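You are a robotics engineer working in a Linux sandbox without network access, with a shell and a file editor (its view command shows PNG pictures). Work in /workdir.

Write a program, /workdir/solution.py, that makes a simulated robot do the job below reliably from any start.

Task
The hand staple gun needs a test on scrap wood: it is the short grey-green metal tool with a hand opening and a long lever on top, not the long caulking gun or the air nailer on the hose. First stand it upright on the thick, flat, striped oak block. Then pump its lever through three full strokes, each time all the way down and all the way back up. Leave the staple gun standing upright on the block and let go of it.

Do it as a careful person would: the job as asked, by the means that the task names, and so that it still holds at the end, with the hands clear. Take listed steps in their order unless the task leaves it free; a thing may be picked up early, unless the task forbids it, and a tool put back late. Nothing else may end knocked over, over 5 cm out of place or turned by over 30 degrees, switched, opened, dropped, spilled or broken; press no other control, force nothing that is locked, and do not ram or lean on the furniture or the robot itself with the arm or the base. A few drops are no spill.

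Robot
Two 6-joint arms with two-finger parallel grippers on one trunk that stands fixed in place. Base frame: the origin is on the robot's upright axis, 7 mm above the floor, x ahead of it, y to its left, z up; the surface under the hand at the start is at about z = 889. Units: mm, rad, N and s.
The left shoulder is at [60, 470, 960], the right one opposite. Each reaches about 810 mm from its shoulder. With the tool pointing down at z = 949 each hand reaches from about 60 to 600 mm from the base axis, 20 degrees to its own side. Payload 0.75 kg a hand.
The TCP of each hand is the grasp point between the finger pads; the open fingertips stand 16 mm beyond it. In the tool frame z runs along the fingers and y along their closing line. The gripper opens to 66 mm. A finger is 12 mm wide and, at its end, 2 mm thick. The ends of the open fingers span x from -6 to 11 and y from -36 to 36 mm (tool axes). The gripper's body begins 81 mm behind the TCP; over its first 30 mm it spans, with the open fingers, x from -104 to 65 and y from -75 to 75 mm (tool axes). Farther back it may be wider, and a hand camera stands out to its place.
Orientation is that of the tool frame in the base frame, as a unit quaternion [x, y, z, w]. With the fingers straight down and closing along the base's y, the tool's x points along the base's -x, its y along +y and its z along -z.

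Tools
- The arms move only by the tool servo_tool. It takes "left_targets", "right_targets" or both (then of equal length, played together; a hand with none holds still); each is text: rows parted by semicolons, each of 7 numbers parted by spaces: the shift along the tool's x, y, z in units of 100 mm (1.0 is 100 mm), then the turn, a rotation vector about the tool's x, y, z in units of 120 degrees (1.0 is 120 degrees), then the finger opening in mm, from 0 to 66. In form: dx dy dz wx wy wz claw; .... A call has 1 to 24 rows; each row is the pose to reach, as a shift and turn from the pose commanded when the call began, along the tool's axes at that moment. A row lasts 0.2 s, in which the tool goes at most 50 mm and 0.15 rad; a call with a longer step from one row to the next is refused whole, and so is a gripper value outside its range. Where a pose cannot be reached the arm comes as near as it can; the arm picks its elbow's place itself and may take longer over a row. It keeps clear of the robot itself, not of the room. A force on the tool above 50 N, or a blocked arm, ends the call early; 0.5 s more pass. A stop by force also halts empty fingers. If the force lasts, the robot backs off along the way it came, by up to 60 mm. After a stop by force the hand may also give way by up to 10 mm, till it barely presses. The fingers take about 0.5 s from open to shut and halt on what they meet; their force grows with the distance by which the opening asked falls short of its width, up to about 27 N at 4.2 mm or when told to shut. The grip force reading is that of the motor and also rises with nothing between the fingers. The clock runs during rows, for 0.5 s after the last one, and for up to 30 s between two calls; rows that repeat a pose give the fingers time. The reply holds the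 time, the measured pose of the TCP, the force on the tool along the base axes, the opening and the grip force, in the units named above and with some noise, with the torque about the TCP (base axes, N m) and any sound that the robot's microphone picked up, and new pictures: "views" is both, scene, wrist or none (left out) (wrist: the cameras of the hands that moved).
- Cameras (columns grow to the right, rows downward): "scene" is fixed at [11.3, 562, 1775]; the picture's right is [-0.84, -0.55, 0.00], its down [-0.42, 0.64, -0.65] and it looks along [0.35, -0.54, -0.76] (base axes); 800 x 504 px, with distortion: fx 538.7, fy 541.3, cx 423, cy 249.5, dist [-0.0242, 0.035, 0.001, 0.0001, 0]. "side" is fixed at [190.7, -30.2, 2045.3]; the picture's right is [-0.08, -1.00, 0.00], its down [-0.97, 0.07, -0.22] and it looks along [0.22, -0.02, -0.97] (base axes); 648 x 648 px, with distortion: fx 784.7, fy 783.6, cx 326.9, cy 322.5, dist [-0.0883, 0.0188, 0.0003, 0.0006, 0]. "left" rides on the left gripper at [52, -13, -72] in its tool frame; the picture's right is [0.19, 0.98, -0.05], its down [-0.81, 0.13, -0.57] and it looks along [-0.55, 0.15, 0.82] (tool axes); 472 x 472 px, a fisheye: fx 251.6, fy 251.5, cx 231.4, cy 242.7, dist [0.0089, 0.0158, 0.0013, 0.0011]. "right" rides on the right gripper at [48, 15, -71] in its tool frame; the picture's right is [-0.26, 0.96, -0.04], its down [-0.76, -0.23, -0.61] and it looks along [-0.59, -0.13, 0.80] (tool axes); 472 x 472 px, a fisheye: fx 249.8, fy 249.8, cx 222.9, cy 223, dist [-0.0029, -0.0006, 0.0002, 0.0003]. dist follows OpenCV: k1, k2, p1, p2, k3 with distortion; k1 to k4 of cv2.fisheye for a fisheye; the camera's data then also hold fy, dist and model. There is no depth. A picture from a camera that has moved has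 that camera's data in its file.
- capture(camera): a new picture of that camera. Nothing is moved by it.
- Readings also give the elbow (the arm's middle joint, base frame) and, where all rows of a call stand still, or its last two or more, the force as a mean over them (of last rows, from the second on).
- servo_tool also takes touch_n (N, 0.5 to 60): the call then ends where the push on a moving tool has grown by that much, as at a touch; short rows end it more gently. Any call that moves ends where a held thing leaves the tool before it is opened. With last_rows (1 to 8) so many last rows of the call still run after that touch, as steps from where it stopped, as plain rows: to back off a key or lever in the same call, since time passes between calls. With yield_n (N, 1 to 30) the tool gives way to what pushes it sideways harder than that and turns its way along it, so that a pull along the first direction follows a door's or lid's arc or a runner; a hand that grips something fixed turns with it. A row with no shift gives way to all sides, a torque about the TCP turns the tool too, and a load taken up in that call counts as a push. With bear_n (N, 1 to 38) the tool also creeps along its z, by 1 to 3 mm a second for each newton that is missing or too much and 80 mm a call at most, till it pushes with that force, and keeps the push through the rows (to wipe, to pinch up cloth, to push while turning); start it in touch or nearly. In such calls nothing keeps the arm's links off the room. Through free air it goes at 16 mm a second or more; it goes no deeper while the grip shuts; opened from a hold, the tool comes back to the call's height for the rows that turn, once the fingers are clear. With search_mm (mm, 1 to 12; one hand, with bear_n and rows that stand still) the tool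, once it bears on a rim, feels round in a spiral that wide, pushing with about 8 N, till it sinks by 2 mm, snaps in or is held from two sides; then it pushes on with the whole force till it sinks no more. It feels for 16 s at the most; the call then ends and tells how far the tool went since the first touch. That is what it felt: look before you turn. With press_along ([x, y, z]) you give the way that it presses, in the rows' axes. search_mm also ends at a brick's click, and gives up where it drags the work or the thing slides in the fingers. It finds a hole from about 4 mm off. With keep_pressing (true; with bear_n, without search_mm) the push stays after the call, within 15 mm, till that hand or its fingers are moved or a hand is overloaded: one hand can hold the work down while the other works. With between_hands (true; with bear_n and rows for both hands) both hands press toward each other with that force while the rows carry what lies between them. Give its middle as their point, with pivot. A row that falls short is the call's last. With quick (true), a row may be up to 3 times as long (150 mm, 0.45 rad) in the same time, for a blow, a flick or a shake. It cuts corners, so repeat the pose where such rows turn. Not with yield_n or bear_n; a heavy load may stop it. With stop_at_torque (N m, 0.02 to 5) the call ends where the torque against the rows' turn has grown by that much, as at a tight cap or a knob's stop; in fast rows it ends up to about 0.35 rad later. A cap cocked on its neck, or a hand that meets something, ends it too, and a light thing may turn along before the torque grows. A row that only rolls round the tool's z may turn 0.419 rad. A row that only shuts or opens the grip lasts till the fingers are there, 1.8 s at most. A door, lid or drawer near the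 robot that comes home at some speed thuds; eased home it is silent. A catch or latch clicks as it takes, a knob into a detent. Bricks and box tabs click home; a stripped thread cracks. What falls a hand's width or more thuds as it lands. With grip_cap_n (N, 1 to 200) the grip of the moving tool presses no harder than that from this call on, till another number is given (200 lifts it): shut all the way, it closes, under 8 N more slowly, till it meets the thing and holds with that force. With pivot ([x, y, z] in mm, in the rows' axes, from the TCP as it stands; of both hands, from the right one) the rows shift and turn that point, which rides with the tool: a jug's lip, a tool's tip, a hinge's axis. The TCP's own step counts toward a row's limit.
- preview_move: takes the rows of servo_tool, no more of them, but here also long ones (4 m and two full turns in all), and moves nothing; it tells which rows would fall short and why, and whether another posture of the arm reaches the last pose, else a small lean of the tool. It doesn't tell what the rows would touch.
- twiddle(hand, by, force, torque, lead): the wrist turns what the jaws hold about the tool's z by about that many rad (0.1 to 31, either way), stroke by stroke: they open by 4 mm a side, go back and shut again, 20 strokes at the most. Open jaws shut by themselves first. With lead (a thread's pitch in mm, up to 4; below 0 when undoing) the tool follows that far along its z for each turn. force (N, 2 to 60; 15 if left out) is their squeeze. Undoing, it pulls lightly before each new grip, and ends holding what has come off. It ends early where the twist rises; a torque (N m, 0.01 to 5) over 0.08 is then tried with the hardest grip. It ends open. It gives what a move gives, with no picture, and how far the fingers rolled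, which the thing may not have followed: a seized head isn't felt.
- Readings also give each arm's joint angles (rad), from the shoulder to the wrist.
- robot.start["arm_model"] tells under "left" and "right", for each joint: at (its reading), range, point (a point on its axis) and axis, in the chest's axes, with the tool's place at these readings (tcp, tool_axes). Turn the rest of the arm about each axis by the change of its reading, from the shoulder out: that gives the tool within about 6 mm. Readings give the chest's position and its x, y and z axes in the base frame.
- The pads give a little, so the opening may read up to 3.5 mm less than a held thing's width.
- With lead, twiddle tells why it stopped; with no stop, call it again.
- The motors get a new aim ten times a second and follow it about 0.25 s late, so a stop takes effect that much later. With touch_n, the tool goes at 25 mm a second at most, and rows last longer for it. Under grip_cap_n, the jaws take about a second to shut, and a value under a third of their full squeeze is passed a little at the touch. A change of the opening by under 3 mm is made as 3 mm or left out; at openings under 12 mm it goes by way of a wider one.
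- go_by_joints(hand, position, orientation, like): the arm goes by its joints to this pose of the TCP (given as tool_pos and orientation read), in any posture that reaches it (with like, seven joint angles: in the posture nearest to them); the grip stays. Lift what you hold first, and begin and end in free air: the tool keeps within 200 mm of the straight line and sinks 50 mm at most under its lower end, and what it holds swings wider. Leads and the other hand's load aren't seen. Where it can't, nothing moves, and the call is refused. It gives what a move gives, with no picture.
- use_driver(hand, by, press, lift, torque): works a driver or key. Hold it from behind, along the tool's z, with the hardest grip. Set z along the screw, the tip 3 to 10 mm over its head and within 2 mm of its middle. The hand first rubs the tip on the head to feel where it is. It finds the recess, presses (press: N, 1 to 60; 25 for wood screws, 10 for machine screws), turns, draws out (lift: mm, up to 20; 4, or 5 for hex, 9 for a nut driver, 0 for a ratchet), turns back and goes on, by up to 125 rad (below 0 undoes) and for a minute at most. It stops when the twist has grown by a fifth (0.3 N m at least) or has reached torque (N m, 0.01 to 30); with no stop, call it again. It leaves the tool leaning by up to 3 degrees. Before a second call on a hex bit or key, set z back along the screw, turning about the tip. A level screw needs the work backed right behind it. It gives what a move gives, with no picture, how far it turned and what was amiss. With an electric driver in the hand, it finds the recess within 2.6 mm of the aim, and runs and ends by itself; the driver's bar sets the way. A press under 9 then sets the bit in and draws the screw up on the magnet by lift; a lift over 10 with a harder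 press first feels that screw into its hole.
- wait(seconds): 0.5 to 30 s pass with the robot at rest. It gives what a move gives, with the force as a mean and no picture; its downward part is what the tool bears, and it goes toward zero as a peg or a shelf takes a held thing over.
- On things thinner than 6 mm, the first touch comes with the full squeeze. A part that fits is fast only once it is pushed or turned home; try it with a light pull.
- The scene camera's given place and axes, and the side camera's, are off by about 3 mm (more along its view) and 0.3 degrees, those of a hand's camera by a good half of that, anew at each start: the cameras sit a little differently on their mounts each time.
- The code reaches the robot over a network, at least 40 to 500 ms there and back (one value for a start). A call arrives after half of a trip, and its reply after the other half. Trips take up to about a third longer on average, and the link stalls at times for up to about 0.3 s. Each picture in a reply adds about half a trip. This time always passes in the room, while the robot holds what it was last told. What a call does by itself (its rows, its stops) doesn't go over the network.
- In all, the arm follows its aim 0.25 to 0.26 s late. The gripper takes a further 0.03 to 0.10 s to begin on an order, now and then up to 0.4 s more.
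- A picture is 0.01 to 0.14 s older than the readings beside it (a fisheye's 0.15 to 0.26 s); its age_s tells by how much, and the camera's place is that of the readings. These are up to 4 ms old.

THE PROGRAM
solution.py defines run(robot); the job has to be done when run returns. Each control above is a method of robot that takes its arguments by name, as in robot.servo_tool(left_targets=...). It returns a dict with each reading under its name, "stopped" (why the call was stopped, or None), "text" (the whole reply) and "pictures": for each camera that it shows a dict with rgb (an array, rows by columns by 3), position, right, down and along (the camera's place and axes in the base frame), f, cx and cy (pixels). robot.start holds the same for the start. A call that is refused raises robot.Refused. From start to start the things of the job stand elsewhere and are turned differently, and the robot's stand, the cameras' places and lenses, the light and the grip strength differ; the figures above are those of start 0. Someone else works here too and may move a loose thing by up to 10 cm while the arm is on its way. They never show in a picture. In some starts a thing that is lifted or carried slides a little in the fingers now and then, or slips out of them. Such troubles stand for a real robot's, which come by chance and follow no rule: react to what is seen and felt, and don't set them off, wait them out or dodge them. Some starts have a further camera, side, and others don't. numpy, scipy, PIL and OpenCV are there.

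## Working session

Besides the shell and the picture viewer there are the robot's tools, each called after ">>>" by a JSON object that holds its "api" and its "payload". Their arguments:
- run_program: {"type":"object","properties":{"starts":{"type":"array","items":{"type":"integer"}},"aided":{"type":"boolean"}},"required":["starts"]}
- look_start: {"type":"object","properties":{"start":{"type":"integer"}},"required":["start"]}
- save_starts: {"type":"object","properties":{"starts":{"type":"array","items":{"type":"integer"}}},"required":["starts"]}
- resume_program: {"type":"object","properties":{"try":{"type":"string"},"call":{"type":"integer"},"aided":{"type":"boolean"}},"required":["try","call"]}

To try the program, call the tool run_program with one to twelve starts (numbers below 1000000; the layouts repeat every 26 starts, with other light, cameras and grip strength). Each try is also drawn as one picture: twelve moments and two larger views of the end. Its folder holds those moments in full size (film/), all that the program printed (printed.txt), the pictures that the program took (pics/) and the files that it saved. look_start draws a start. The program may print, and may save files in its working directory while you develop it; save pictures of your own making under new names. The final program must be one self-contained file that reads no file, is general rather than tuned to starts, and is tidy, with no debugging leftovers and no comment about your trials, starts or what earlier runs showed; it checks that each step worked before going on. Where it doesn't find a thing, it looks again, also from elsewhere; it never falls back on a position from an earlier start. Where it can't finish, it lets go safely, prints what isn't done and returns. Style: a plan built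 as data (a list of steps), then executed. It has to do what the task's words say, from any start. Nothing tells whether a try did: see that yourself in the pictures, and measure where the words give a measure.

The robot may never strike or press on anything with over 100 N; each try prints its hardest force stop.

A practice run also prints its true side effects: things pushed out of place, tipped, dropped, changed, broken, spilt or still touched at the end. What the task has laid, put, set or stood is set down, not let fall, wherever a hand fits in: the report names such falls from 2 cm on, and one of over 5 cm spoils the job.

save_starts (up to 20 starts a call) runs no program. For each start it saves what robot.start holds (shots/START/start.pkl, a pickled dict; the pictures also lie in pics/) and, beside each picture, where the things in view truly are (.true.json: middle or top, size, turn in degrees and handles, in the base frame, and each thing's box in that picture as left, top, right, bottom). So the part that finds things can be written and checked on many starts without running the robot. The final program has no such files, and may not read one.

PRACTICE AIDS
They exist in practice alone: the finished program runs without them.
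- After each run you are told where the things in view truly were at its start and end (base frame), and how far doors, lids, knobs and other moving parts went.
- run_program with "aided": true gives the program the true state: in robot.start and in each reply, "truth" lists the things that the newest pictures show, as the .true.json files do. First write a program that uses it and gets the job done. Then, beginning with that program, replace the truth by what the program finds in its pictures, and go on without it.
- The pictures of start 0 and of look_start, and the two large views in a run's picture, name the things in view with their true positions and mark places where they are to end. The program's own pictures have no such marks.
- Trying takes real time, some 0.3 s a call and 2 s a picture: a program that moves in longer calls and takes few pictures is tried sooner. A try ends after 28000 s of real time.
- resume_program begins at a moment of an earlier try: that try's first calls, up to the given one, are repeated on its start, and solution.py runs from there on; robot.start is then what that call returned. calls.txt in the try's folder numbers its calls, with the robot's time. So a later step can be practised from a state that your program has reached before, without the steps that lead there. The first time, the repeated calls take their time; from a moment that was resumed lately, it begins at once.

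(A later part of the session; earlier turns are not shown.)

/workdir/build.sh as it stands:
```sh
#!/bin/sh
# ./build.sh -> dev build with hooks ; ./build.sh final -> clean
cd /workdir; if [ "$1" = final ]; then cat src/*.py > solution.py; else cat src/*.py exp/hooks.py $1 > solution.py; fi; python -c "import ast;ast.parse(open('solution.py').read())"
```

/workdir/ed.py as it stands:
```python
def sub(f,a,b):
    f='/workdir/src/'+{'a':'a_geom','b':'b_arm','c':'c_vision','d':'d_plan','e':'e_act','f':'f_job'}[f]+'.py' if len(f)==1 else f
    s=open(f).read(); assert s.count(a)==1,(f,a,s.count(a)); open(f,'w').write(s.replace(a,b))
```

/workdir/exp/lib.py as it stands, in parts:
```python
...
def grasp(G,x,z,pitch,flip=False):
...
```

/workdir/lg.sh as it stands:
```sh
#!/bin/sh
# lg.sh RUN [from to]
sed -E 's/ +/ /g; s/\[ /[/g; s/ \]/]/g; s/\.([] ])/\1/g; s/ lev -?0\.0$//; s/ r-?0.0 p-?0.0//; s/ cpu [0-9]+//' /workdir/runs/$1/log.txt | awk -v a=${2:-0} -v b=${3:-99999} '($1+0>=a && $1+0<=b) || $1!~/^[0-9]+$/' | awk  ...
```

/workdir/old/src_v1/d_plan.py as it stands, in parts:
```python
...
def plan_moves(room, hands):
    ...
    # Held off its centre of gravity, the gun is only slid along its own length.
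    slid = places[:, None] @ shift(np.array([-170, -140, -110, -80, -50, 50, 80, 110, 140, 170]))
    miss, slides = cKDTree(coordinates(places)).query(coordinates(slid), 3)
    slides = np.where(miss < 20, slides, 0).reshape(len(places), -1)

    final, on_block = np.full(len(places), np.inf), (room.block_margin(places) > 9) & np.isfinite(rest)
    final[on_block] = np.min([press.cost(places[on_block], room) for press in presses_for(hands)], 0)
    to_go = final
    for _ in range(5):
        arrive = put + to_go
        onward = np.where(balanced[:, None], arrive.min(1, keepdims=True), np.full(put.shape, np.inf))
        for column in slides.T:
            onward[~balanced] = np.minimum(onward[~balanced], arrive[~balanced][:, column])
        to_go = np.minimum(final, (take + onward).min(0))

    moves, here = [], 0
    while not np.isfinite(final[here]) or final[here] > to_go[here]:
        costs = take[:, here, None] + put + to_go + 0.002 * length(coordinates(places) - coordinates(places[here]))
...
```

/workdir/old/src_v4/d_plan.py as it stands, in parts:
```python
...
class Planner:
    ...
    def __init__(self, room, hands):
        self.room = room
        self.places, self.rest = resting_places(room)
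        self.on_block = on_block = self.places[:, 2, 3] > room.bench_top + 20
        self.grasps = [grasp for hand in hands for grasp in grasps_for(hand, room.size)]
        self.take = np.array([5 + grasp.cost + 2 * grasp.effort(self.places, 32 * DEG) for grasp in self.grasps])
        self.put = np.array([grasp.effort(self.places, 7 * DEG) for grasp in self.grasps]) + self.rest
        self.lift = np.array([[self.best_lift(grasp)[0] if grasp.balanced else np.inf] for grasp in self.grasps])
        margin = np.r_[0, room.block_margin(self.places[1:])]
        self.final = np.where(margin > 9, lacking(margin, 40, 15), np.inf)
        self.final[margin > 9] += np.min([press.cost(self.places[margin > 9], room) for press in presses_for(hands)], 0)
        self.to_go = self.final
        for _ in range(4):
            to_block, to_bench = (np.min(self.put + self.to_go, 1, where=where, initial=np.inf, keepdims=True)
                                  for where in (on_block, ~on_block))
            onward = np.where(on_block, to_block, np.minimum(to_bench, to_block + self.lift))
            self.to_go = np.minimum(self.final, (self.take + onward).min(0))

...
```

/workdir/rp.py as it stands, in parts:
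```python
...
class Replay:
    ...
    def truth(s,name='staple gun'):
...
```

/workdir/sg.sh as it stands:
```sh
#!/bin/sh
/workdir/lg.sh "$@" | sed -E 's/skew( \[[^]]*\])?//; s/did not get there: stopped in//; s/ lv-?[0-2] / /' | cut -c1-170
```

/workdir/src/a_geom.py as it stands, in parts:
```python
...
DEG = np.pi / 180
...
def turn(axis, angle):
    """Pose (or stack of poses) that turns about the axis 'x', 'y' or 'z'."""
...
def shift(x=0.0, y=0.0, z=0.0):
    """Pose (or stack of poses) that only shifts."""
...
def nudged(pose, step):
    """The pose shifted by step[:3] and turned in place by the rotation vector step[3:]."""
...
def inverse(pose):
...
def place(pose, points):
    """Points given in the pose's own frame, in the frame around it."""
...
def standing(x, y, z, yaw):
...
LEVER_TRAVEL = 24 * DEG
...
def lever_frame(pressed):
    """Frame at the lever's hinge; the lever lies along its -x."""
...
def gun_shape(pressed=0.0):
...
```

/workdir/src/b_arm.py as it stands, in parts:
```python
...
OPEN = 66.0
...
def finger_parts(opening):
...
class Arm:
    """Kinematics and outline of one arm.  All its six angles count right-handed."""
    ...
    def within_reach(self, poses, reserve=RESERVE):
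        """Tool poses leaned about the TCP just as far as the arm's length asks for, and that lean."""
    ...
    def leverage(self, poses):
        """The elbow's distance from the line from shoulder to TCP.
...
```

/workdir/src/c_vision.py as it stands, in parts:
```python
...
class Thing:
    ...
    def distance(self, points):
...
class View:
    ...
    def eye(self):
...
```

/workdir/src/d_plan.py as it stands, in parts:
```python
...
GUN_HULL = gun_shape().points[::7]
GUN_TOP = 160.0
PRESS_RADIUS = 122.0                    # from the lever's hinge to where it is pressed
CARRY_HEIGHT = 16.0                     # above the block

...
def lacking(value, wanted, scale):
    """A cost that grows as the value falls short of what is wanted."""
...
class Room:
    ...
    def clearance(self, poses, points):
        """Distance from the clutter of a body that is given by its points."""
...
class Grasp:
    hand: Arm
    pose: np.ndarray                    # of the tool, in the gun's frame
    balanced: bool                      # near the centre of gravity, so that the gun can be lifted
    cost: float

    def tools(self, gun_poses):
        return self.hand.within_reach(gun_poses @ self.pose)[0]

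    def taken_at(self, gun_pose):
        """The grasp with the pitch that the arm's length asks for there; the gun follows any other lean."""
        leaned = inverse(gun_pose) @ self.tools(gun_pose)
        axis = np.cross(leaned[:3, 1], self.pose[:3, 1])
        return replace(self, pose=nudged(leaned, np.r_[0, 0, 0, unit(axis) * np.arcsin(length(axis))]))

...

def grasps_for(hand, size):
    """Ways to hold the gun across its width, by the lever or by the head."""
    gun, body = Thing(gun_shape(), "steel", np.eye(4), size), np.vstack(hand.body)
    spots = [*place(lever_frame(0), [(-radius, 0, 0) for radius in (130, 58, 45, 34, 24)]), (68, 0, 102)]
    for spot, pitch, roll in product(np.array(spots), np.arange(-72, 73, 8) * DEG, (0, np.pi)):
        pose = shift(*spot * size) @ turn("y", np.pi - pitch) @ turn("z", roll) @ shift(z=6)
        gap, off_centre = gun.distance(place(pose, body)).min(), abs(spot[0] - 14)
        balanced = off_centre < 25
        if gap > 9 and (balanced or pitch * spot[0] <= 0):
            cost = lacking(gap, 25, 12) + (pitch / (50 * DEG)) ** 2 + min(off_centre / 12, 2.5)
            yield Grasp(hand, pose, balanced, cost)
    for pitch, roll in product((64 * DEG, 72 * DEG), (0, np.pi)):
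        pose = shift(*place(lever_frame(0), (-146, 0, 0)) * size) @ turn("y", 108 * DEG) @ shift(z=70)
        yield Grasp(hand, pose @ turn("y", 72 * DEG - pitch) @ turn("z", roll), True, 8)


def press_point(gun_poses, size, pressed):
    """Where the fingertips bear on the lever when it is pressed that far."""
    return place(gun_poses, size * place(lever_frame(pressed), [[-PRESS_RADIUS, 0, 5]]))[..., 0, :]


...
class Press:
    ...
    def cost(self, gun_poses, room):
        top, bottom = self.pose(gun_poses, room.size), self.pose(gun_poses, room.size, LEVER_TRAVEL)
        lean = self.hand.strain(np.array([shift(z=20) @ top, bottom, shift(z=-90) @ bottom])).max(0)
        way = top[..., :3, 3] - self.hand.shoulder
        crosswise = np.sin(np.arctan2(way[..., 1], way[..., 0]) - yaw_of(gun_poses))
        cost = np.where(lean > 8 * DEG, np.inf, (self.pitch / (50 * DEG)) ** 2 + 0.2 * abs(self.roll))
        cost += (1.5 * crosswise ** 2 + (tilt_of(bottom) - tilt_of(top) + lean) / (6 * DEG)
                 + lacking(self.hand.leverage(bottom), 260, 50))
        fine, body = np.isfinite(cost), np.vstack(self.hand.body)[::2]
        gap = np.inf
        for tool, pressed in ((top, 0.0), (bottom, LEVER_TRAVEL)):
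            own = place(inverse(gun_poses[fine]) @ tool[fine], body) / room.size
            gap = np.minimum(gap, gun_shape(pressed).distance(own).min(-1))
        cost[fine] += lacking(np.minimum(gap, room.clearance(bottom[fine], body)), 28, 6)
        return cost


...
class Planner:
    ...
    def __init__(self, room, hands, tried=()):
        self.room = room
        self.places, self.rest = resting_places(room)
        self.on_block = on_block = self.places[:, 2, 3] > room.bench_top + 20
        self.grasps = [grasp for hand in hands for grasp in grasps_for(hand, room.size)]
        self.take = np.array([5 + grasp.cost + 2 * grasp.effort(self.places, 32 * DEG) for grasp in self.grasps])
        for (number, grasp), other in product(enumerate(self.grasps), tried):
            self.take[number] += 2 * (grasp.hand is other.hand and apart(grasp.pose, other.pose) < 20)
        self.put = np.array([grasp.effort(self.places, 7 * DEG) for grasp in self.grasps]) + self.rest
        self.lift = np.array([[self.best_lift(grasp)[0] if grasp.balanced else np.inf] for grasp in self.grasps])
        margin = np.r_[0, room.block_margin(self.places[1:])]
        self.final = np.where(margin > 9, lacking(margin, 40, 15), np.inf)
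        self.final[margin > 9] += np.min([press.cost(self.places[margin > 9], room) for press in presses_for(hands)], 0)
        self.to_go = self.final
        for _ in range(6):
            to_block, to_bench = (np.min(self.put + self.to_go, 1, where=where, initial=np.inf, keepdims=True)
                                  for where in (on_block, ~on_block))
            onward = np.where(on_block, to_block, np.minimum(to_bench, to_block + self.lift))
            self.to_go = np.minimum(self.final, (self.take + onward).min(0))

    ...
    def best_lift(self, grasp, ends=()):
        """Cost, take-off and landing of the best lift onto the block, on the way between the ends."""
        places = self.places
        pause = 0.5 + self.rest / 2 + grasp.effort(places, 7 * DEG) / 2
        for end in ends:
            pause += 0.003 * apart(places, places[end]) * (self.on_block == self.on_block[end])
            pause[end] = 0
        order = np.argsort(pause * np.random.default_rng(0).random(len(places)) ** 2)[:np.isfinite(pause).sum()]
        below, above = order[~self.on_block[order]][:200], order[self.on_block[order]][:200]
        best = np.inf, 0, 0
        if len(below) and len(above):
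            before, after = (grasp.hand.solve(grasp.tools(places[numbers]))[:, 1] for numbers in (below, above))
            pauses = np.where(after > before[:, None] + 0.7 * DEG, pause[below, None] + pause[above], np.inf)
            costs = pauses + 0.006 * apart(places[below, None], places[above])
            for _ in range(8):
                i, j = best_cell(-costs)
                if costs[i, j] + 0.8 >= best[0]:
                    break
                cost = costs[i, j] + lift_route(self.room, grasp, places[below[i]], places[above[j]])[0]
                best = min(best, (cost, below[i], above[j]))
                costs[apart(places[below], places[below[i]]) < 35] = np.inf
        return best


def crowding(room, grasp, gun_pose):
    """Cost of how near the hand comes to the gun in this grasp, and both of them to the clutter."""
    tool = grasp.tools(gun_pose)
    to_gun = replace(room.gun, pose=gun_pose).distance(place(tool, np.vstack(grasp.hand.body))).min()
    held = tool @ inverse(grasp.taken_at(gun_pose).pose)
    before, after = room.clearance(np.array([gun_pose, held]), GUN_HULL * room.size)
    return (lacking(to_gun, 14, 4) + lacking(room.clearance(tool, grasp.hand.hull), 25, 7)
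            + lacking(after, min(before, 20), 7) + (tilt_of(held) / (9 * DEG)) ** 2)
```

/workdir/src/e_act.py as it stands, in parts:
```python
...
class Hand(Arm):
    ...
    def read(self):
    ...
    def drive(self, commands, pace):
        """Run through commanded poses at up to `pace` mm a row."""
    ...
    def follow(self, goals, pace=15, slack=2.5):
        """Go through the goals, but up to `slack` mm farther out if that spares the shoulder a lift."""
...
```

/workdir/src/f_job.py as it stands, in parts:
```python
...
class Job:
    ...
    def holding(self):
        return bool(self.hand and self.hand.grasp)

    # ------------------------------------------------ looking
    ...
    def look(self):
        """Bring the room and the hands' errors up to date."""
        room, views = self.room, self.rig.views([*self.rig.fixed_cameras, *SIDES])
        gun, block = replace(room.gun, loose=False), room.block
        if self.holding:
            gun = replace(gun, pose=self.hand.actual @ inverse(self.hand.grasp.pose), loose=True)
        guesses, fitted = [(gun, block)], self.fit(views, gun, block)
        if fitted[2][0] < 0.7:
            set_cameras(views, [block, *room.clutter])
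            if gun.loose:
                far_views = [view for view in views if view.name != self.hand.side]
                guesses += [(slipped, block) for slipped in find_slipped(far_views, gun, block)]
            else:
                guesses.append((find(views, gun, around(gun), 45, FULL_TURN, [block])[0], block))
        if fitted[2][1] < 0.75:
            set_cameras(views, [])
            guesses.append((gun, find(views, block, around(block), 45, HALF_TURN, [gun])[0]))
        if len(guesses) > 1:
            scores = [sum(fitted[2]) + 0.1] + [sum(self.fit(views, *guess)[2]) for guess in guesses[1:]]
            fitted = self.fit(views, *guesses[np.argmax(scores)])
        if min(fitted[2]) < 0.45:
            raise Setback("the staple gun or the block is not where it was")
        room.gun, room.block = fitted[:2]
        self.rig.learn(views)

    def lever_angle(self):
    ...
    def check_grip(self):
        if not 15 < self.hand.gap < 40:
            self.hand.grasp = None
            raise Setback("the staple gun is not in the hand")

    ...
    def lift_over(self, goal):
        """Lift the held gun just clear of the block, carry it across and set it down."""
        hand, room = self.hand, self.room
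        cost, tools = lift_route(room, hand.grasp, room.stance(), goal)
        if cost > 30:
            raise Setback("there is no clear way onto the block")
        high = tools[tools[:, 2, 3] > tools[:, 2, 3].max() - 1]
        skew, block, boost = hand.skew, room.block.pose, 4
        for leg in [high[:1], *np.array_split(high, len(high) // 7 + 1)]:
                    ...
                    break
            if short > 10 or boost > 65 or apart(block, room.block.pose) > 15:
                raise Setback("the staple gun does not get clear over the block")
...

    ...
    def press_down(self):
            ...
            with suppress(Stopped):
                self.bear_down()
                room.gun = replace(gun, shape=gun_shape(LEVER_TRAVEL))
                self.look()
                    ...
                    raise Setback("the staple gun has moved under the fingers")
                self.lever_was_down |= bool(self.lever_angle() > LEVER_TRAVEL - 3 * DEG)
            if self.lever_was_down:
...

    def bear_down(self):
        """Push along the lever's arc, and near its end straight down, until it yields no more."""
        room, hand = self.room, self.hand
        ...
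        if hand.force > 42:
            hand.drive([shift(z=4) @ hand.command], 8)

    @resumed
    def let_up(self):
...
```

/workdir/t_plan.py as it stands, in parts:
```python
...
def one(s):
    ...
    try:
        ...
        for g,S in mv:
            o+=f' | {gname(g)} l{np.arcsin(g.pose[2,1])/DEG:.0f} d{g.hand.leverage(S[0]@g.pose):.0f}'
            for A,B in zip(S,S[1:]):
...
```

View /workdir/v/a.png

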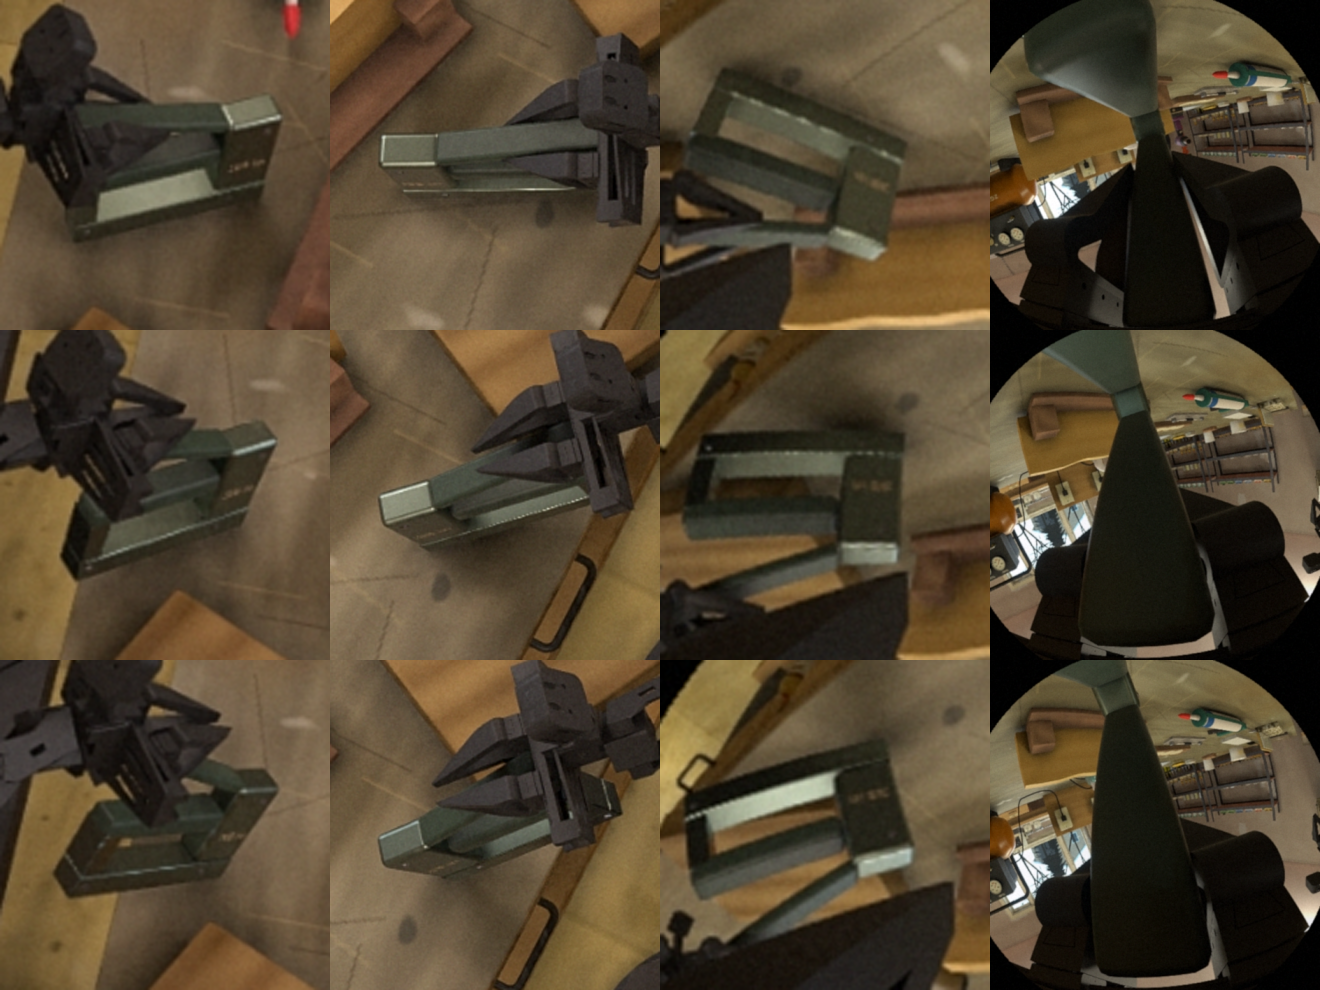

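```bash
cd /workdir; cat > e1.py <<'EOF'
from ed import *
s=open('src/d_plan.py').read(); a=s.index('    spots = [*place(lever_frame(0)'); b=s.index('def press_point')
open('src/d_plan.py','w').write(s[:a]+'''    radii = 130, 146 - 63 / size, 58, 45, 34, 24
    spots = np.array([*place(lever_frame(0), [(-radius, 0, 0) for radius in radii]), (68, 0, 102)])
    for spot, pitch, roll in product(spots, np.arange(-72, 73, 8) * DEG, (0, np.pi)):
        pose = shift(*spot * size) @ turn("y", np.pi - pitch) @ turn("z", roll) @ shift(z=6)
        gap, off_centre = gun.distance(place(pose, body)).min(), abs(spot[0] - CENTRE_OF_GRAVITY)
        if gap > 9 and (off_centre < 25 or pitch * spot[0] <= 0):
            cost = lacking(gap, 25, 12) + (pitch / (50 * DEG)) ** 2 + min(off_centre / 12, 2.5)
            can_lift = abs(spot[0]) < 40 and pitch < 68 * DEG
            yield Grasp(hand, pose, cost, 12 * (off_centre > 25) if can_lift else np.inf)


'''+s[b:])
sub('d','''    balanced: bool                      # near the centre of gravity, so that the gun can be lifted
    cost: float
''','''    cost: float
    lift_cost: float                    # far from its centre of gravity, the gun droops or cannot be lifted
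''')
sub('d','''GUN_TOP = 160.0
''','''GUN_TOP = 160.0
CENTRE_OF_GRAVITY = 14.0                # along the gun
''')
sub('d','''np.array([[self.best_lift(grasp)[0] if grasp.balanced else np.inf] for grasp in self.grasps])''','''np.array([self.best_lift(grasp)[:1] for grasp in self.grasps])''')
sub('d','''        places = self.places
        pause = 0.5''','''        places, best = self.places, (np.inf, 0, 0)
        if np.isinf(grasp.lift_cost):
            return best
        pause = 0.5''')
sub('d','''        best = np.inf, 0, 0
        if len(below)''','''        if len(below)''')
sub('d','''= np.inf
        return best

''','''= np.inf
        return best[0] + grasp.lift_cost, *best[1:]

''')
sub('d','''    tool = grasp.tools(gun_pose)
    to_gun = replace(room.gun, pose=gun_pose).distance(place(tool, np.vstack(grasp.hand.body))).min()
''','''    tool, gun = grasp.tools(gun_pose), replace(room.gun, pose=gun_pose)
    to_body, to_fingers = (gun.distance(place(shift(z=np.arange(0, 25, 4)) @ tool, np.vstack(parts))).min()
                           for parts in (grasp.hand.body, finger_parts(OPEN)))
''')
sub('d','''    return (lacking(to_gun, 14, 4) + lacking(room.clearance(tool, grasp.hand.hull), 25, 7)
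''','''    return (lacking(to_body, 14, 4) + lacking(to_fingers, 10, 2.5)
            + lacking(room.clearance(tool, grasp.hand.hull), 25, 7)
''')
sub('f','''        return bool(self.hand and self.hand.grasp)
''','''        return bool(self.hand and self.hand.grasp and 8 < self.hand.gap < 42)
''')
sub('f','''        if not 15 < self.hand.gap < 40:
            self.hand.grasp = None
''','''        if not self.holding:
''')
sub('f','''        if self.holding:
            for _ in range(3):''','''        if self.hand and self.hand.grasp:
            for _ in range(3):''')
sub('f','''for _ in range(4):
                hand.follow(shift(z=boost)''','''for _ in range(5):
                hand.follow(shift(z=boost)''')
sub('f','boost > 65','boost > 85')
sub('t_plan.py',"d{g.hand.leverage(S[0]@g.pose):.0f}'","d{g.hand.leverage(S[0]@g.pose):.0f} ln{g.hand.within_reach(S[0]@g.pose)[1]/DEG:.0f} cr{crowding(room,g,S[0]):.1f}'")
sub('t_plan.py'," l{np.arcsin(g.pose[2,1])/DEG:.0f}","")
EOF
python e1.py; time python t_plan.py 9 7 16 22 23 11 4
```

```text
9: 5s | L x-76 p64 d230 ln0 cr0.0 s238/c1.8/t0 | R x-32 p74 d93 ln17 cr1.3 s59/c2.5/t8 H147/c1.9/t0 s54/c1.1/t0 | m13 press r 54 0 c1.8
7: 5s | L x-31 p56 d162 ln0 cr0.0 s181/c0.7/t0 | R x10 p-48 d183 ln0 cr0.0 s40/c0.2/t0 H219/c0.8/t0 s95/c0.3/t0 | m44 press r 36 0 c0.9
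16: 4s | R x-77 p32 d182 ln0 cr0.0 s201/c0.6/t0 | R x16 p16 d190 ln0 cr1.2 H170/c1.4/t5 s21/c0.1/t0 | m43 press r 24 0 c0.2
22: 7s | L x67 p-45f d122 ln23 cr6.2 s261/c6.6/t16 | R x11 p-40 d188 ln0 cr0.0 s28/c0.1/t0 H142/c0.6/t0 s92/c0.3/t0 | m38 press r 24 0 c1.6
23: 6s | L x66 p-26f d144 ln7 cr0.5 s317/c1.8/t7 | R x10 p-40f d183 ln0 cr0.0 s19/c0.1/t0 H144/c0.6/t0 s146/c0.5/t0 | m37 press r 36 0 c1.1
11: 4s | L x18 p-41f d134 ln3 cr0.0 s138/c0.5/t2 H193/c0.7/t0 | m16 press r 36 0 c2.4
4: 4s | L x-71 p16 d202 ln0 cr0.0 s161/c1.9/t5 | R x10 p-32f d198 ln0 cr0.0 H232/c1.3/t0 s65/c0.2/t0 | m39 press r 36 0 c1.2
real	0m20.310s
user	0m35.850s
sys	0m0.313s
```

```bash
cd /workdir && cat > t1.py <<'EOF'
from rp import *
import re
for run_,calls in (('026_start399',(72,73,79,82,104,110,113)),('026_start425',(63,68,71)),('026_start319',(25,))):
    r=Replay(run_,9999); h=Arm(r.start,'right'); log=open(f'runs/{run_}/log.txt').read().split('\n')
    for c in calls:
        l=[x for x in log if ' look ' in x and int(x.split()[0])<=c][-1]
        g=np.array(re.search(r'look \[([^]]*)\]',l)[1].split(),float); yaw=float(re.search(r'\] y([-0-9.]+)',l)[1]); sk=np.array(re.search(r'skew \[([^]]*)\]',l)[1].split(),float)*[1,1,1,DEG,DEG,DEG]
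        r.i=c; T=nudged(h.pose(r.L[c][2]),sk); lev=r.truth('staple gun lever')['now']; s=r.truth()['size'][0]/175
        G=standing(*g,yaw*DEG); tail=place(G,s*place(lever_frame(lev*DEG),[(-146,-12,5),(-146,12,5)]))
        print(run_,c,lev,place(inverse(T),tail).round().ravel(),'TCP in gun',place(inverse(G),T[:3,3]).round(),(inverse(G)@T)[:3,2])
EOF
python t1.py; python crops.py 026_start399 78
```

```text
026_start399 72 0.7 [ 28.  10. -62.  29.  35. -54.] TCP in gun [-32.  -5. 190.] [ 0.95  0.31 -0.1 ]
026_start399 73 1.4 [ 27.   9. -63.  28.  33. -56.] TCP in gun [-33.  -3. 188.] [ 0.95  0.31 -0.1 ]
026_start399 79 9.2 [ 30.  10. -70.  31.  34. -63.] TCP in gun [-30.  -4. 167.] [ 0.95  0.28 -0.12]
026_start399 82 14.4 [ 28.   4. -70.  30.  28. -63.] TCP in gun [-34.   1. 151.] [ 0.95  0.28 -0.13]
026_start399 104 -0.0 [ 18.   8. -67.  19.  32. -59.] TCP in gun [-30.  -1. 182.] [ 0.95  0.29 -0.11]
026_start399 110 7.6 [ 19.   6. -71.  19.  30. -65.] TCP in gun [-30.  -1. 159.] [ 0.96  0.25 -0.14]
026_start399 113 12.3 [ 19.   3. -72.  19.  28. -66.] TCP in gun [-33.   0. 146.] [ 0.96  0.23 -0.14]
026_start425 63 -0.0 [ 16.  14. -70.  17.  38. -61.] TCP in gun [-26.  -1. 182.] [ 0.93  0.37 -0.06]
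026_start425 68 9.0 [ 18.  11. -73.  19.  36. -65.] TCP in gun [-29.  -2. 156.] [ 0.95  0.3  -0.12]
026_start425 71 12.9 [ 18.   7. -74.  19.  32. -67.] TCP in gun [-31.   2. 145.] [ 0.95  0.29 -0.12]
026_start319 25 -0.0 [ -4. -12. -68.  -4.  14. -68.] TCP in gun [-32.  -1. 144.] [ 0.95  0.   -0.31]
```

View /workdir/v/a.png

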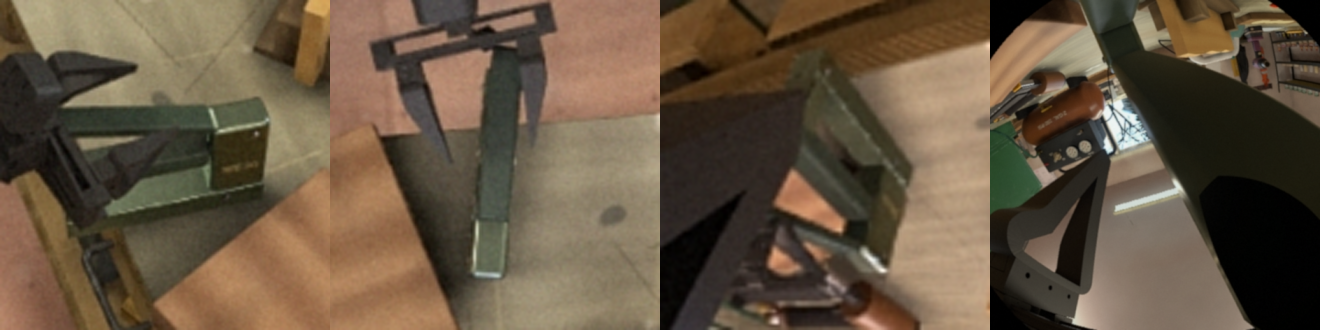

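```bash
cd /workdir && cat > e1.py <<'EOF'
from ed import *
sub('d','''def grasps_for(hand, size):
    """Ways to hold the gun across its width, by the lever or by the head."""
    gun, body = Thing(gun_shape(), "steel", np.eye(4), size), np.vstack(hand.body)
''','''def passing_gap(gun, tool, parts):
    """How near these parts of the hand come to the gun on the way down to that pose of the tool."""
    return gun.distance(place(shift(z=np.arange(0, 75, 5)) @ tool, np.vstack(parts))).min()


def grasps_for(hand, size):
    """Ways to hold the gun across its width, by the lever or by the head."""
    gun = Thing(gun_shape(), "steel", np.eye(4), size)
''')
sub('d','gun.distance(place(pose, body)).min(), abs','passing_gap(gun, pose, hand.body), abs')
sub('d','''    to_body, to_fingers = (gun.distance(place(shift(z=np.arange(0, 25, 4)) @ tool, np.vstack(parts))).min()
                           for parts in (grasp.hand.body, finger_parts(OPEN)))
''','')
sub('d','''lacking(to_body, 14, 4) + lacking(to_fingers, 10, 2.5)
''','''lacking(passing_gap(gun, tool, grasp.hand.body), 14, 4)
            + lacking(passing_gap(gun, tool, finger_parts(OPEN)), 13, 2)
''')
EOF
python e1.py; time python t_plan.py | cut -c1-230
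```

```text
0: 7s | R x66 p-48 d178 ln0 cr0.0 s127/c0.4/t0 | R x11 p-40 d211 ln0 cr0.0 H236/c0.8/t0 s138/c0.5/t0 | m38 press r 24 0 c0.3
1: 6s | L x-75 p32 d252 ln0 cr0.0 s107/c0.4/t0 | R x10 p-48 d197 ln0 cr0.0 H236/c0.8/t0 s98/c0.3/t0 | m36 press r 36 0 c1.7
2: 5s | L x10 p-32f d225 ln0 cr0.0 s189/c0.8/t0 H244/c0.9/t0 | m41 press r 12 0 c0.8
3: 6s | L x18 p-48 d153 ln0 cr0.0 s153/c0.5/t0 H255/c0.9/t0 | m11 press r 12 0 c0.9
4: 5s | L x-71 p16 d202 ln0 cr0.0 s161/c1.9/t5 | R x10 p-32f d198 ln0 cr0.0 H232/c1.3/t0 s65/c0.2/t0 | m39 press r 36 0 c1.2
5: 5s | L x13 p0f d222 ln0 cr0.0 s190/c0.6/t0 | R x11 p-16 d192 ln0 cr0.0 s88/c0.3/t0 H238/c0.9/t0 | m34 press r 0 0 c0.4
6: 5s | L x18 p-48f d280 ln0 cr0.0 s148/c0.5/t0 H199/c0.8/t0 | m19 press r 24 0 c1.7
7: 6s | L x-31 p56 d162 ln0 cr0.0 s181/c0.7/t0 | R x10 p-48 d183 ln0 cr0.0 s40/c0.2/t0 H219/c0.8/t0 s95/c0.3/t0 | m44 press r 36 0 c0.9
8: 5s | L x17 p-64 d259 ln0 cr0.0 s126/c0.4/t0 H247/c1.1/t0 | m24 press r 24 0 c1.7
9: 5s | L x-76 p64 d230 ln0 cr0.0 s238/c1.8/t0 | R x-76 p67f d103 ln16 cr0.3 s59/c3.0/t9 | R x-32 p64 d171 ln0 cr0.2 H217/c2.6/t0 s57/c0.2/t0 | m13 press r 54 0 c1.8
10: 5s | L x17 p16 d199 ln0 cr0.0 s116/c0.5/t0 | R x21 p-48 d180 ln0 cr0.0 s60/c0.2/t0 H248/c0.9/t0 s123/c0.4/t0 | m39 press r 24 0 c0.5
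11: 4s | L x18 p-41f d134 ln3 cr0.0 s138/c0.5/t2 H193/c0.7/t0 | m16 press r 36 0 c2.4
12: 6s | L x10 p-48 d209 ln0 cr0.0 s169/c0.5/t0 H237/c0.8/t0 | R x15 p8 d182 ln0 cr0.0 s142/c0.5/t0 | m37 press r 12 0 c0.3
13: 7s | L x19 p-56f d300 ln0 cr0.0 s270/c0.8/t0 H229/c0.8/t0 | m37 press r 54 0 c2.9
14: 5s | L x11 p-24 d174 ln0 cr0.0 s217/c1.0/t0 H179/c0.7/t0 | m24 press r 24 0 c1.4
15: 5s | R x12 p-32f d205 ln0 cr0.0 s237/c0.7/t0 H208/c0.8/t0 s61/c0.2/t0 | m38 press r 24 0 c0.5
16: 5s | R x-77 p32 d182 ln0 cr0.0 s201/c0.6/t0 | R x16 p16 d190 ln0 cr1.2 H170/c1.4/t5 s21/c0.1/t0 | m43 press r 24 0 c0.2
17: 5s | L x-3 p40f d285 ln0 cr0.0 H289/c1.0/t0 | m31 press l 36 0 c0.8
18: 7s | L x11 p-40f d229 ln0 cr0.0 s212/c0.6/t0 | R x10 p-48 d183 ln0 cr0.0 s56/c0.2/t0 H189/c0.7/t0 s114/c0.4/t0 | m37 press r 24 0 c0.5
19: 5s | L x-72 p8 d207 ln0 cr0.0 s158/c0.7/t0 | R x11 p-24f d190 ln0 cr0.0 s158/c0.5/t0 H248/c0.9/t0 | m42 press r 0 0 c0.2
20: 6s | L x19 p-72 d260 ln0 cr0.3 s96/c0.3/t0 H290/c1.0/t0 | m14 press r 36 0 c1.9
21: 5s | L x13 p0 d229 ln0 cr0.0 s100/c0.3/t0 | L x8 p-56 d185 ln0 cr0.0 H213/c0.8/t0 s49/c0.2/t0 | m34 press r 36 0 c1.9
22: 9s | L x10 p-54 d112 ln23 cr2.5 s82/c4.7/t14 | L x11 p-40f d192 ln0 cr0.0 s205/c0.6/t0 | R x11 p-40 d180 ln0 cr0.0 s49/c0.2/t0 H142/c0.6/t0 s92/c0.3/t0 | m38 press r 24 0 c1.6
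23: 7s | L x66 p-26f d144 ln7 cr0.5 s317/c1.8/t7 | R x10 p-40f d183 ln0 cr0.0 s19/c0.1/t0 H144/c0.6/t0 s146/c0.5/t0 | m37 press r 36 0 c1.1
24: 5s | L x20 p-56 d217 ln0 cr0.0 s174/c0.5/t0 H196/c0.7/t0 | m27 press r 24 0 c1.7
25: 5s | L x13 p-8 d183 ln0 cr0.0 s86/c0.3/t0 | R x10 p-48 d185 ln0 cr0.0 s115/c0.4/t0 H150/c0.6/t0 s110/c0.4/t0 | m42 press r 36 0 c0.9
real	1m16.811s
user	2m29.780s
sys	0m0.889s
```

```bash
cd /workdir && cat > e1.py <<'EOF'
from ed import *
sub('f','''                self.bear_down()
''','''                stalled = self.bear_down()
''')
sub('f','''bool(self.lever_angle() > LEVER_TRAVEL - 3 * DEG)''','''bool(stalled and self.lever_angle() > LEVER_TRAVEL - 3 * DEG)''')
sub('f','''            hand.drive([shift(z=4) @ hand.command], 8)
''','''            hand.drive([shift(z=4) @ hand.command], 8)
        return idle > 1
''')
sub('f','''straight down, until it yields no more."""''','''straight down; tell whether it yields no more."""')
EOF
python e1.py; ./build.sh
```

```text
  File "/workdir/e1.py", line 10
    sub('f','''straight down, until it yields no more."""''','''straight down; tell whether it yields no more."""')
                                                             ^
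SyntaxError: unterminated triple-quoted string literal (detected at line 10)
```

>>> {"api": "run_program", "payload": {"starts": [451,477,503,360,345], "aided": true}}

```text
start 451: the program ran to its end; ended at 314 s after 327 calls; force stops 0; side effects: none; picture: runs/027_start451/film.png
truly, at the start (base frame, mm): staple gun middle [698.0, 216.0, 1037.0], turned -23.0 degrees; oak worktop offcut middle [688.0, -214.0, 995.0], turned 106.0 degrees; staple gun lever middle [671.0, 227.0, 1119.0], turned to -0.0 degrees (shut 0.0, open 24.0)
truly, at the end (base frame, mm): staple gun middle [678.0, -169.0, 1077.0], turned 47.0 degrees; oak worktop offcut middle [688.0, -214.0, 995.0], turned 106.0 degrees; staple gun lever middle [657.0, -191.0, 1159.0], turned to -0.0 degrees (shut 0.0, open 24.0)
truly, parts that move: staple gun lever turns from 0 (shut) to 24 (open) degrees: -0 at the start, -0 to 24 on the way, -0 at the end; caulking gun trigger turns from 0 (shut) to 24 (open) degrees: -0 at the start, -0 to -0 on the way, -0 at the end; marking bench drawer slides from 0 (shut) to 343 (open) mm: 0 at the start, 0 to 0 on the way, 0 at the end; nailer safety nose slides from 0 (shut) to 9 (open) mm: -0 at the start, -0 to -0 on the way, -0 at the end; nailer magazine slides from 0 (shut) to 118 (open) mm: 0 at the start, 0 to 0 on the way, 0 at the end; nailer trigger slides from 0 (shut) to 8 (open) mm: -0 at the start, -0 to -0 on the way, -0 at the end; nailer magazine catch slides from 0 (shut) to 3 (open) mm: -0 at the start, -0 to -0 on the way, -0 at the end

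start 477: the program ran to its end; ended at 309 s after 317 calls; force stops 0; side effects: none; picture: runs/027_start477/film.png
truly, at the start (base frame, mm): staple gun middle [698.0, 216.0, 1037.0], turned -23.0 degrees; oak worktop offcut middle [688.0, -214.0, 995.0], turned 106.0 degrees; staple gun lever middle [671.0, 227.0, 1119.0], turned to -0.0 degrees (shut 0.0, open 24.0)
truly, at the end (base frame, mm): staple gun middle [676.0, -170.0, 1077.0], turned 46.0 degrees; oak worktop offcut middle [688.0, -214.0, 995.0], turned 106.0 degrees; staple gun lever middle [656.0, -192.0, 1159.0], turned to -0.0 degrees (shut 0.0, open 24.0)
truly, parts that move: staple gun lever turns from 0 (shut) to 24 (open) degrees: -0 at the start, -0 to 24 on the way, -0 at the end; caulking gun trigger turns from 0 (shut) to 24 (open) degrees: -0 at the start, -0 to -0 on the way, -0 at the end; marking bench drawer slides from 0 (shut) to 343 (open) mm: 0 at the start, 0 to 0 on the way, 0 at the end; nailer safety nose slides from 0 (shut) to 9 (open) mm: -0 at the start, -0 to -0 on the way, -0 at the end; nailer magazine slides from 0 (shut) to 118 (open) mm: 0 at the start, 0 to 0 on the way, 0 at the end; nailer trigger slides from 0 (shut) to 8 (open) mm: -0 at the start, -0 to -0 on the way, -0 at the end; nailer magazine catch slides from 0 (shut) to 3 (open) mm: -0 at the start, -0 to -0 on the way, -0 at the end

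start 503: the program ran to its end; ended at 441 s after 271 calls; force stops 0; side effects: none; picture: runs/027_start503/film.png
truly, at the start (base frame, mm): staple gun middle [698.0, 216.0, 1037.0], turned -23.0 degrees; oak worktop offcut middle [688.0, -214.0, 995.0], turned 106.0 degrees; staple gun lever middle [671.0, 227.0, 1119.0], turned to -0.0 degrees (shut 0.0, open 24.0)
truly, at the end (base frame, mm): staple gun middle [689.0, -217.0, 1077.0], turned 22.0 degrees; oak worktop offcut middle [688.0, -214.0, 995.0], turned 106.0 degrees; staple gun lever middle [662.0, -228.0, 1159.0], turned to -0.0 degrees (shut 0.0, open 24.0)
truly, parts that move: staple gun lever turns from 0 (shut) to 24 (open) degrees: -0 at the start, -0 to 24 on the way, -0 at the end; caulking gun trigger turns from 0 (shut) to 24 (open) degrees: -0 at the start, -0 to -0 on the way, -0 at the end; marking bench drawer slides from 0 (shut) to 343 (open) mm: 0 at the start, 0 to 0 on the way, 0 at the end; nailer safety nose slides from 0 (shut) to 9 (open) mm: -0 at the start, -0 to -0 on the way, -0 at the end; nailer magazine slides from 0 (shut) to 118 (open) mm: 0 at the start, 0 to 0 on the way, 0 at the end; nailer trigger slides from 0 (shut) to 8 (open) mm: -0 at the start, -0 to -0 on the way, -0 at the end; nailer magazine catch slides from 0 (shut) to 3 (open) mm: -0 at the start, -0 to -0 on the way, -0 at the end; air coupler collar slides from 0 (shut) to 6 (open) mm: -0 at the start, -0 to -0 on the way, -0 at the end

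start 360: the program ran to its end; ended at 394 s after 279 calls; force stops 0; side effects: none; picture: runs/027_start360/film.png
truly, at the start (base frame, mm): staple gun middle [653.0, 114.0, 928.0], turned 78.0 degrees; oak worktop offcut middle [501.0, -238.0, 887.0], turned 98.0 degrees; staple gun lever middle [647.0, 85.0, 1009.0], turned to -0.0 degrees (shut 0.0, open 24.0); caulking gun rod middle [472.0, 657.0, 895.0], slid to 0.0 (shut 0.0, open 143.0); caulking gun middle [687.0, 529.0, 890.0], turned 48.0 degrees; caulking gun trigger middle [622.0, 620.0, 887.0], turned to -0.0 degrees (shut 0.0, open 24.0)
truly, at the end (base frame, mm): staple gun middle [519.0, -258.0, 968.0], turned 138.0 degrees; oak worktop offcut middle [501.0, -238.0, 887.0], turned 98.0 degrees; staple gun lever middle [541.0, -277.0, 1049.0], turned to -0.0 degrees (shut 0.0, open 24.0)
truly, parts that move: staple gun lever turns from 0 (shut) to 24 (open) degrees: -0 at the start, -0 to 24 on the way, -0 at the end; caulking gun rod slides from 0 (shut) to 143 (open) mm: 0 at the start, 0 to 0 on the way, 0 at the end; caulking gun trigger turns from 0 (shut) to 24 (open) degrees: -0 at the start, -0 to -0 on the way, -0 at the end; nailer safety nose slides from 0 (shut) to 8 (open) mm: -0 at the start, -0 to -0 on the way, -0 at the end; marking bench drawer slides from 0 (shut) to 338 (open) mm: 0 at the start, 0 to 0 on the way, 0 at the end; nailer magazine slides from 0 (shut) to 116 (open) mm: 0 at the start, 0 to 0 on the way, 0 at the end; nailer trigger slides from 0 (shut) to 7 (open) mm: -0 at the start, -0 to -0 on the way, -0 at the end; nailer magazine catch slides from 0 (shut) to 3 (open) mm: -0 at the start, -0 to -0 on the way, -0 at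 the end

start 345: the program ran to its end; ended at 390 s after 286 calls; force stops 0; side effects: none; picture: runs/027_start345/film.png
truly, at the start (base frame, mm): staple gun middle [470.0, 102.0, 1026.0], turned 26.0 degrees; oak worktop offcut middle [440.0, -208.0, 985.0], turned -120.0 degrees; staple gun lever middle [444.0, 89.0, 1108.0], turned to -0.0 degrees (shut 0.0, open 24.0); caulking gun middle [626.0, 512.0, 988.0], turned 2.0 degrees; nozzle cap middle [581.0, 327.0, 994.0], turned 2.0 degrees; nailer magazine middle [640.0, -398.0, 1008.0], slid to 0.0 (shut 0.0, open 117.0); nailer magazine catch middle [678.0, -468.0, 1008.0], slid to -0.0 (shut 0.0, open 3.0); nailer safety nose middle [613.0, -253.0, 997.0], slid to -0.0 (shut 0.0, open 9.0); caulking gun trigger middle [647.0, 623.0, 985.0], turned to -0.0 degrees (shut 0.0, open 24.0); caulking gun rod middle [570.0, 757.0, 993.0], slid to 0.0 (shut 0.0, open 144.0)
truly, at the end (base frame, mm): staple gun middle [460.0, -204.0, 1067.0], turned -121.0 degrees; oak worktop offcut middle [440.0, -208.0, 985.0], turned -120.0 degrees; staple gun lever middle [475.0, -179.0, 1148.0], turned to -0.0 degrees (shut 0.0, open 24.0); nozzle cap middle [581.0, 327.0, 994.0], turned 2.0 degrees; caulking gun middle [626.0, 512.0, 988.0], turned 2.0 degrees; nailer magazine middle [640.0, -398.0, 1008.0], slid to 0.0 (shut 0.0, open 117.0)
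truly, parts that move: staple gun lever turns from 0 (shut) to 24 (open) degrees: -0 at the start, -0 to 24 on the way, -0 at the end; nailer magazine slides from 0 (shut) to 117 (open) mm: 0 at the start, 0 to 0 on the way, 0 at the end; nailer magazine catch slides from 0 (shut) to 3 (open) mm: -0 at the start, -0 to -0 on the way, -0 at the end; nailer safety nose slides from 0 (shut) to 9 (open) mm: -0 at the start, -0 to -0 on the way, -0 at the end; caulking gun trigger turns from 0 (shut) to 24 (open) degrees: -0 at the start, -0 to -0 on the way, -0 at the end; caulking gun rod slides from 0 (shut) to 144 (open) mm: 0 at the start, 0 to 0 on the way, 0 at the end; marking bench drawer slides from 0 (shut) to 341 (open) mm: 0 at the start, 0 to 0 on the way, 0 at the end; nailer trigger slides from 0 (shut) to 7 (open) mm: -0 at the start, -0 to -0 on the way, -0 at the end
```

```bash
cd /workdir; sed -i '$d' e1.py && cat >> e1.py <<'EOF'
sub('f','straight down, until it yields no more.','straight down; tell whether it yields no more.')
EOF
python e1.py; python chk.py '027*'; ./sg.sh 027_start503 95 175 | grep -v look | grep -v "^[0-9]* mv . z1[3]" | cut -c1-110
```

```text
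027_start345 t387 peaks [24.0, 24.0, 24.0] F44 margin 31 tilt end 0 max 5 hi 62 takes 2 surveys 1 side 
027_start360 t392 peaks [24.0, 24.0, 24.0] F47 margin 18 tilt end 0 max 4 hi 76 takes 3 surveys 1  
027_start451 t313 peaks [24.0, 24.0, 24.0] F43 margin 15 tilt end 0 max 4 hi 68 takes 3 surveys 1 side 
027_start477 t308 peaks [24.0, 24.0, 24.0] F43 margin 16 tilt end 0 max 5 hi 65 takes 3 surveys 1 side 
027_start503 t438 peaks [24.0, 24.0, 24.0] F41 margin 11 tilt end 0 max 6 hi 63 takes 3 surveys 1  
95 STEP take R x-32 p64 [620.7 -29.4 976.5 24]
97 mv r z1203.3 e1,2,-3 d147 L10 F0,1,2 g66 
102 mv r z1155.0 e-1,-2,-3 d149 L6 F1,0,6 g66 
107 mv r z1125.6 e-2,-3,8 d166 L29 F27,3,7 g66 
108 mv r z1113.7 e-1,-2,2 d167 L2 F5,0,8 g66 | T [608 -28 1037] y22.0 t0
109 mv r z1112.7 e-1,-2,-2 d167 L34 F11,1,0 g66 | T [609 -28 1037] y22.0 t0
110 mv r z1113.0 e-1,-2,-6 d167 L38 F7,1,-3 g66 
111 mv r z1113.8 d167 L38 F-8,-2,-4 g26 | T [608 -26 1037] y22.0 t0
111 STEP slide [620.7 -29.4 976.5 24]
115 STEP lift_over [702.9 -172 1016.6 9.7]
116 mv r z1161.7 e0,2,-12 d147 L52 F-16,-2,-21 g26 | T [595 -33 1083] y22.0 t5
121 mv r z1186.3 e-2,2,-6 d129 L30 F-38,-3,-26 g26 | T [594 -33 1108] y22.0 t5
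126 mv r z1180.7 e0,3,-8 d131 L31 F12,2,3 g26 | T [622 -68 1102] y19.0 t5
131 mv r z1179.9 e-1,2,-11 d131 L33 F14,1,3 g26 | T [653 -116 1102] y15.0 t6
136 mv r z1181.6 e0,2,-11 d130 L34 F14,2,4 g26 | T [682 -166 1104] y11.0 t6
140 STEP set_down
140 STEP lower [664.3 -182.2 1155.9 -172.4]
141 mv r z1166.0 e2,1,-5 d137 L28 F17,1,6 g26 | T [682 -164 1088] y12.0 t6
142 mv r z1162.5 e4,1,-1 d139 L24 F14,1,5 g26 | T [686 -164 1085] y11.0 t5
143 mv r z1157.7 e5,2,0 d140 L23 F9,1,4 g26 | T [690 -162 1081] y11.0 t3
144 mv r z1153.5 e7,2,2 d143 L21 F15,2,8 g26 | T [694 -161 1078] y11.0 t1
145 mv r z1153.5 e9,2,8 d143 L15 F23,4,12 g26 | T [695 -160 1078] y11.0 t1
145 STEP slide [702.9 -172 1016.6 9.7]
149 STEP slide [700.7 -219.4 1016.6 21.7]
154 mv r z1153.3 e0,4,-4 d174 L40 F33,4,9 g26 | T [690 -186 1077] y17.0 t1
155 mv r z1151.2 e0,4,-6 d192 L41 F31,1,6 g26 | T [688 -216 1077] y22.0 t0
155 STEP lower [667.5 -235.7 1155.1 -158.5]
156 mv r z1150.9 e2,4,6 d193 L16 F20,2,11 g26 | T [689 -216 1077] y22.0 t0
157 mv r z1150.9 e2,4,12 d195 L10 F22,0,12 g26 | T [689 -217 1077] y22.0 t0
161 STEP let_go
162 mv r z1155.5 d195 L10 F-6,0,-3 g66 
167 mv r z1250.0 e-3,0,3 d139 L26 F-12,0,-13 g66 
171 STEP reach_lever
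172 mv r z1229.1 e5,-1,-4 d145 L31 F6,0,-4 g66 
```

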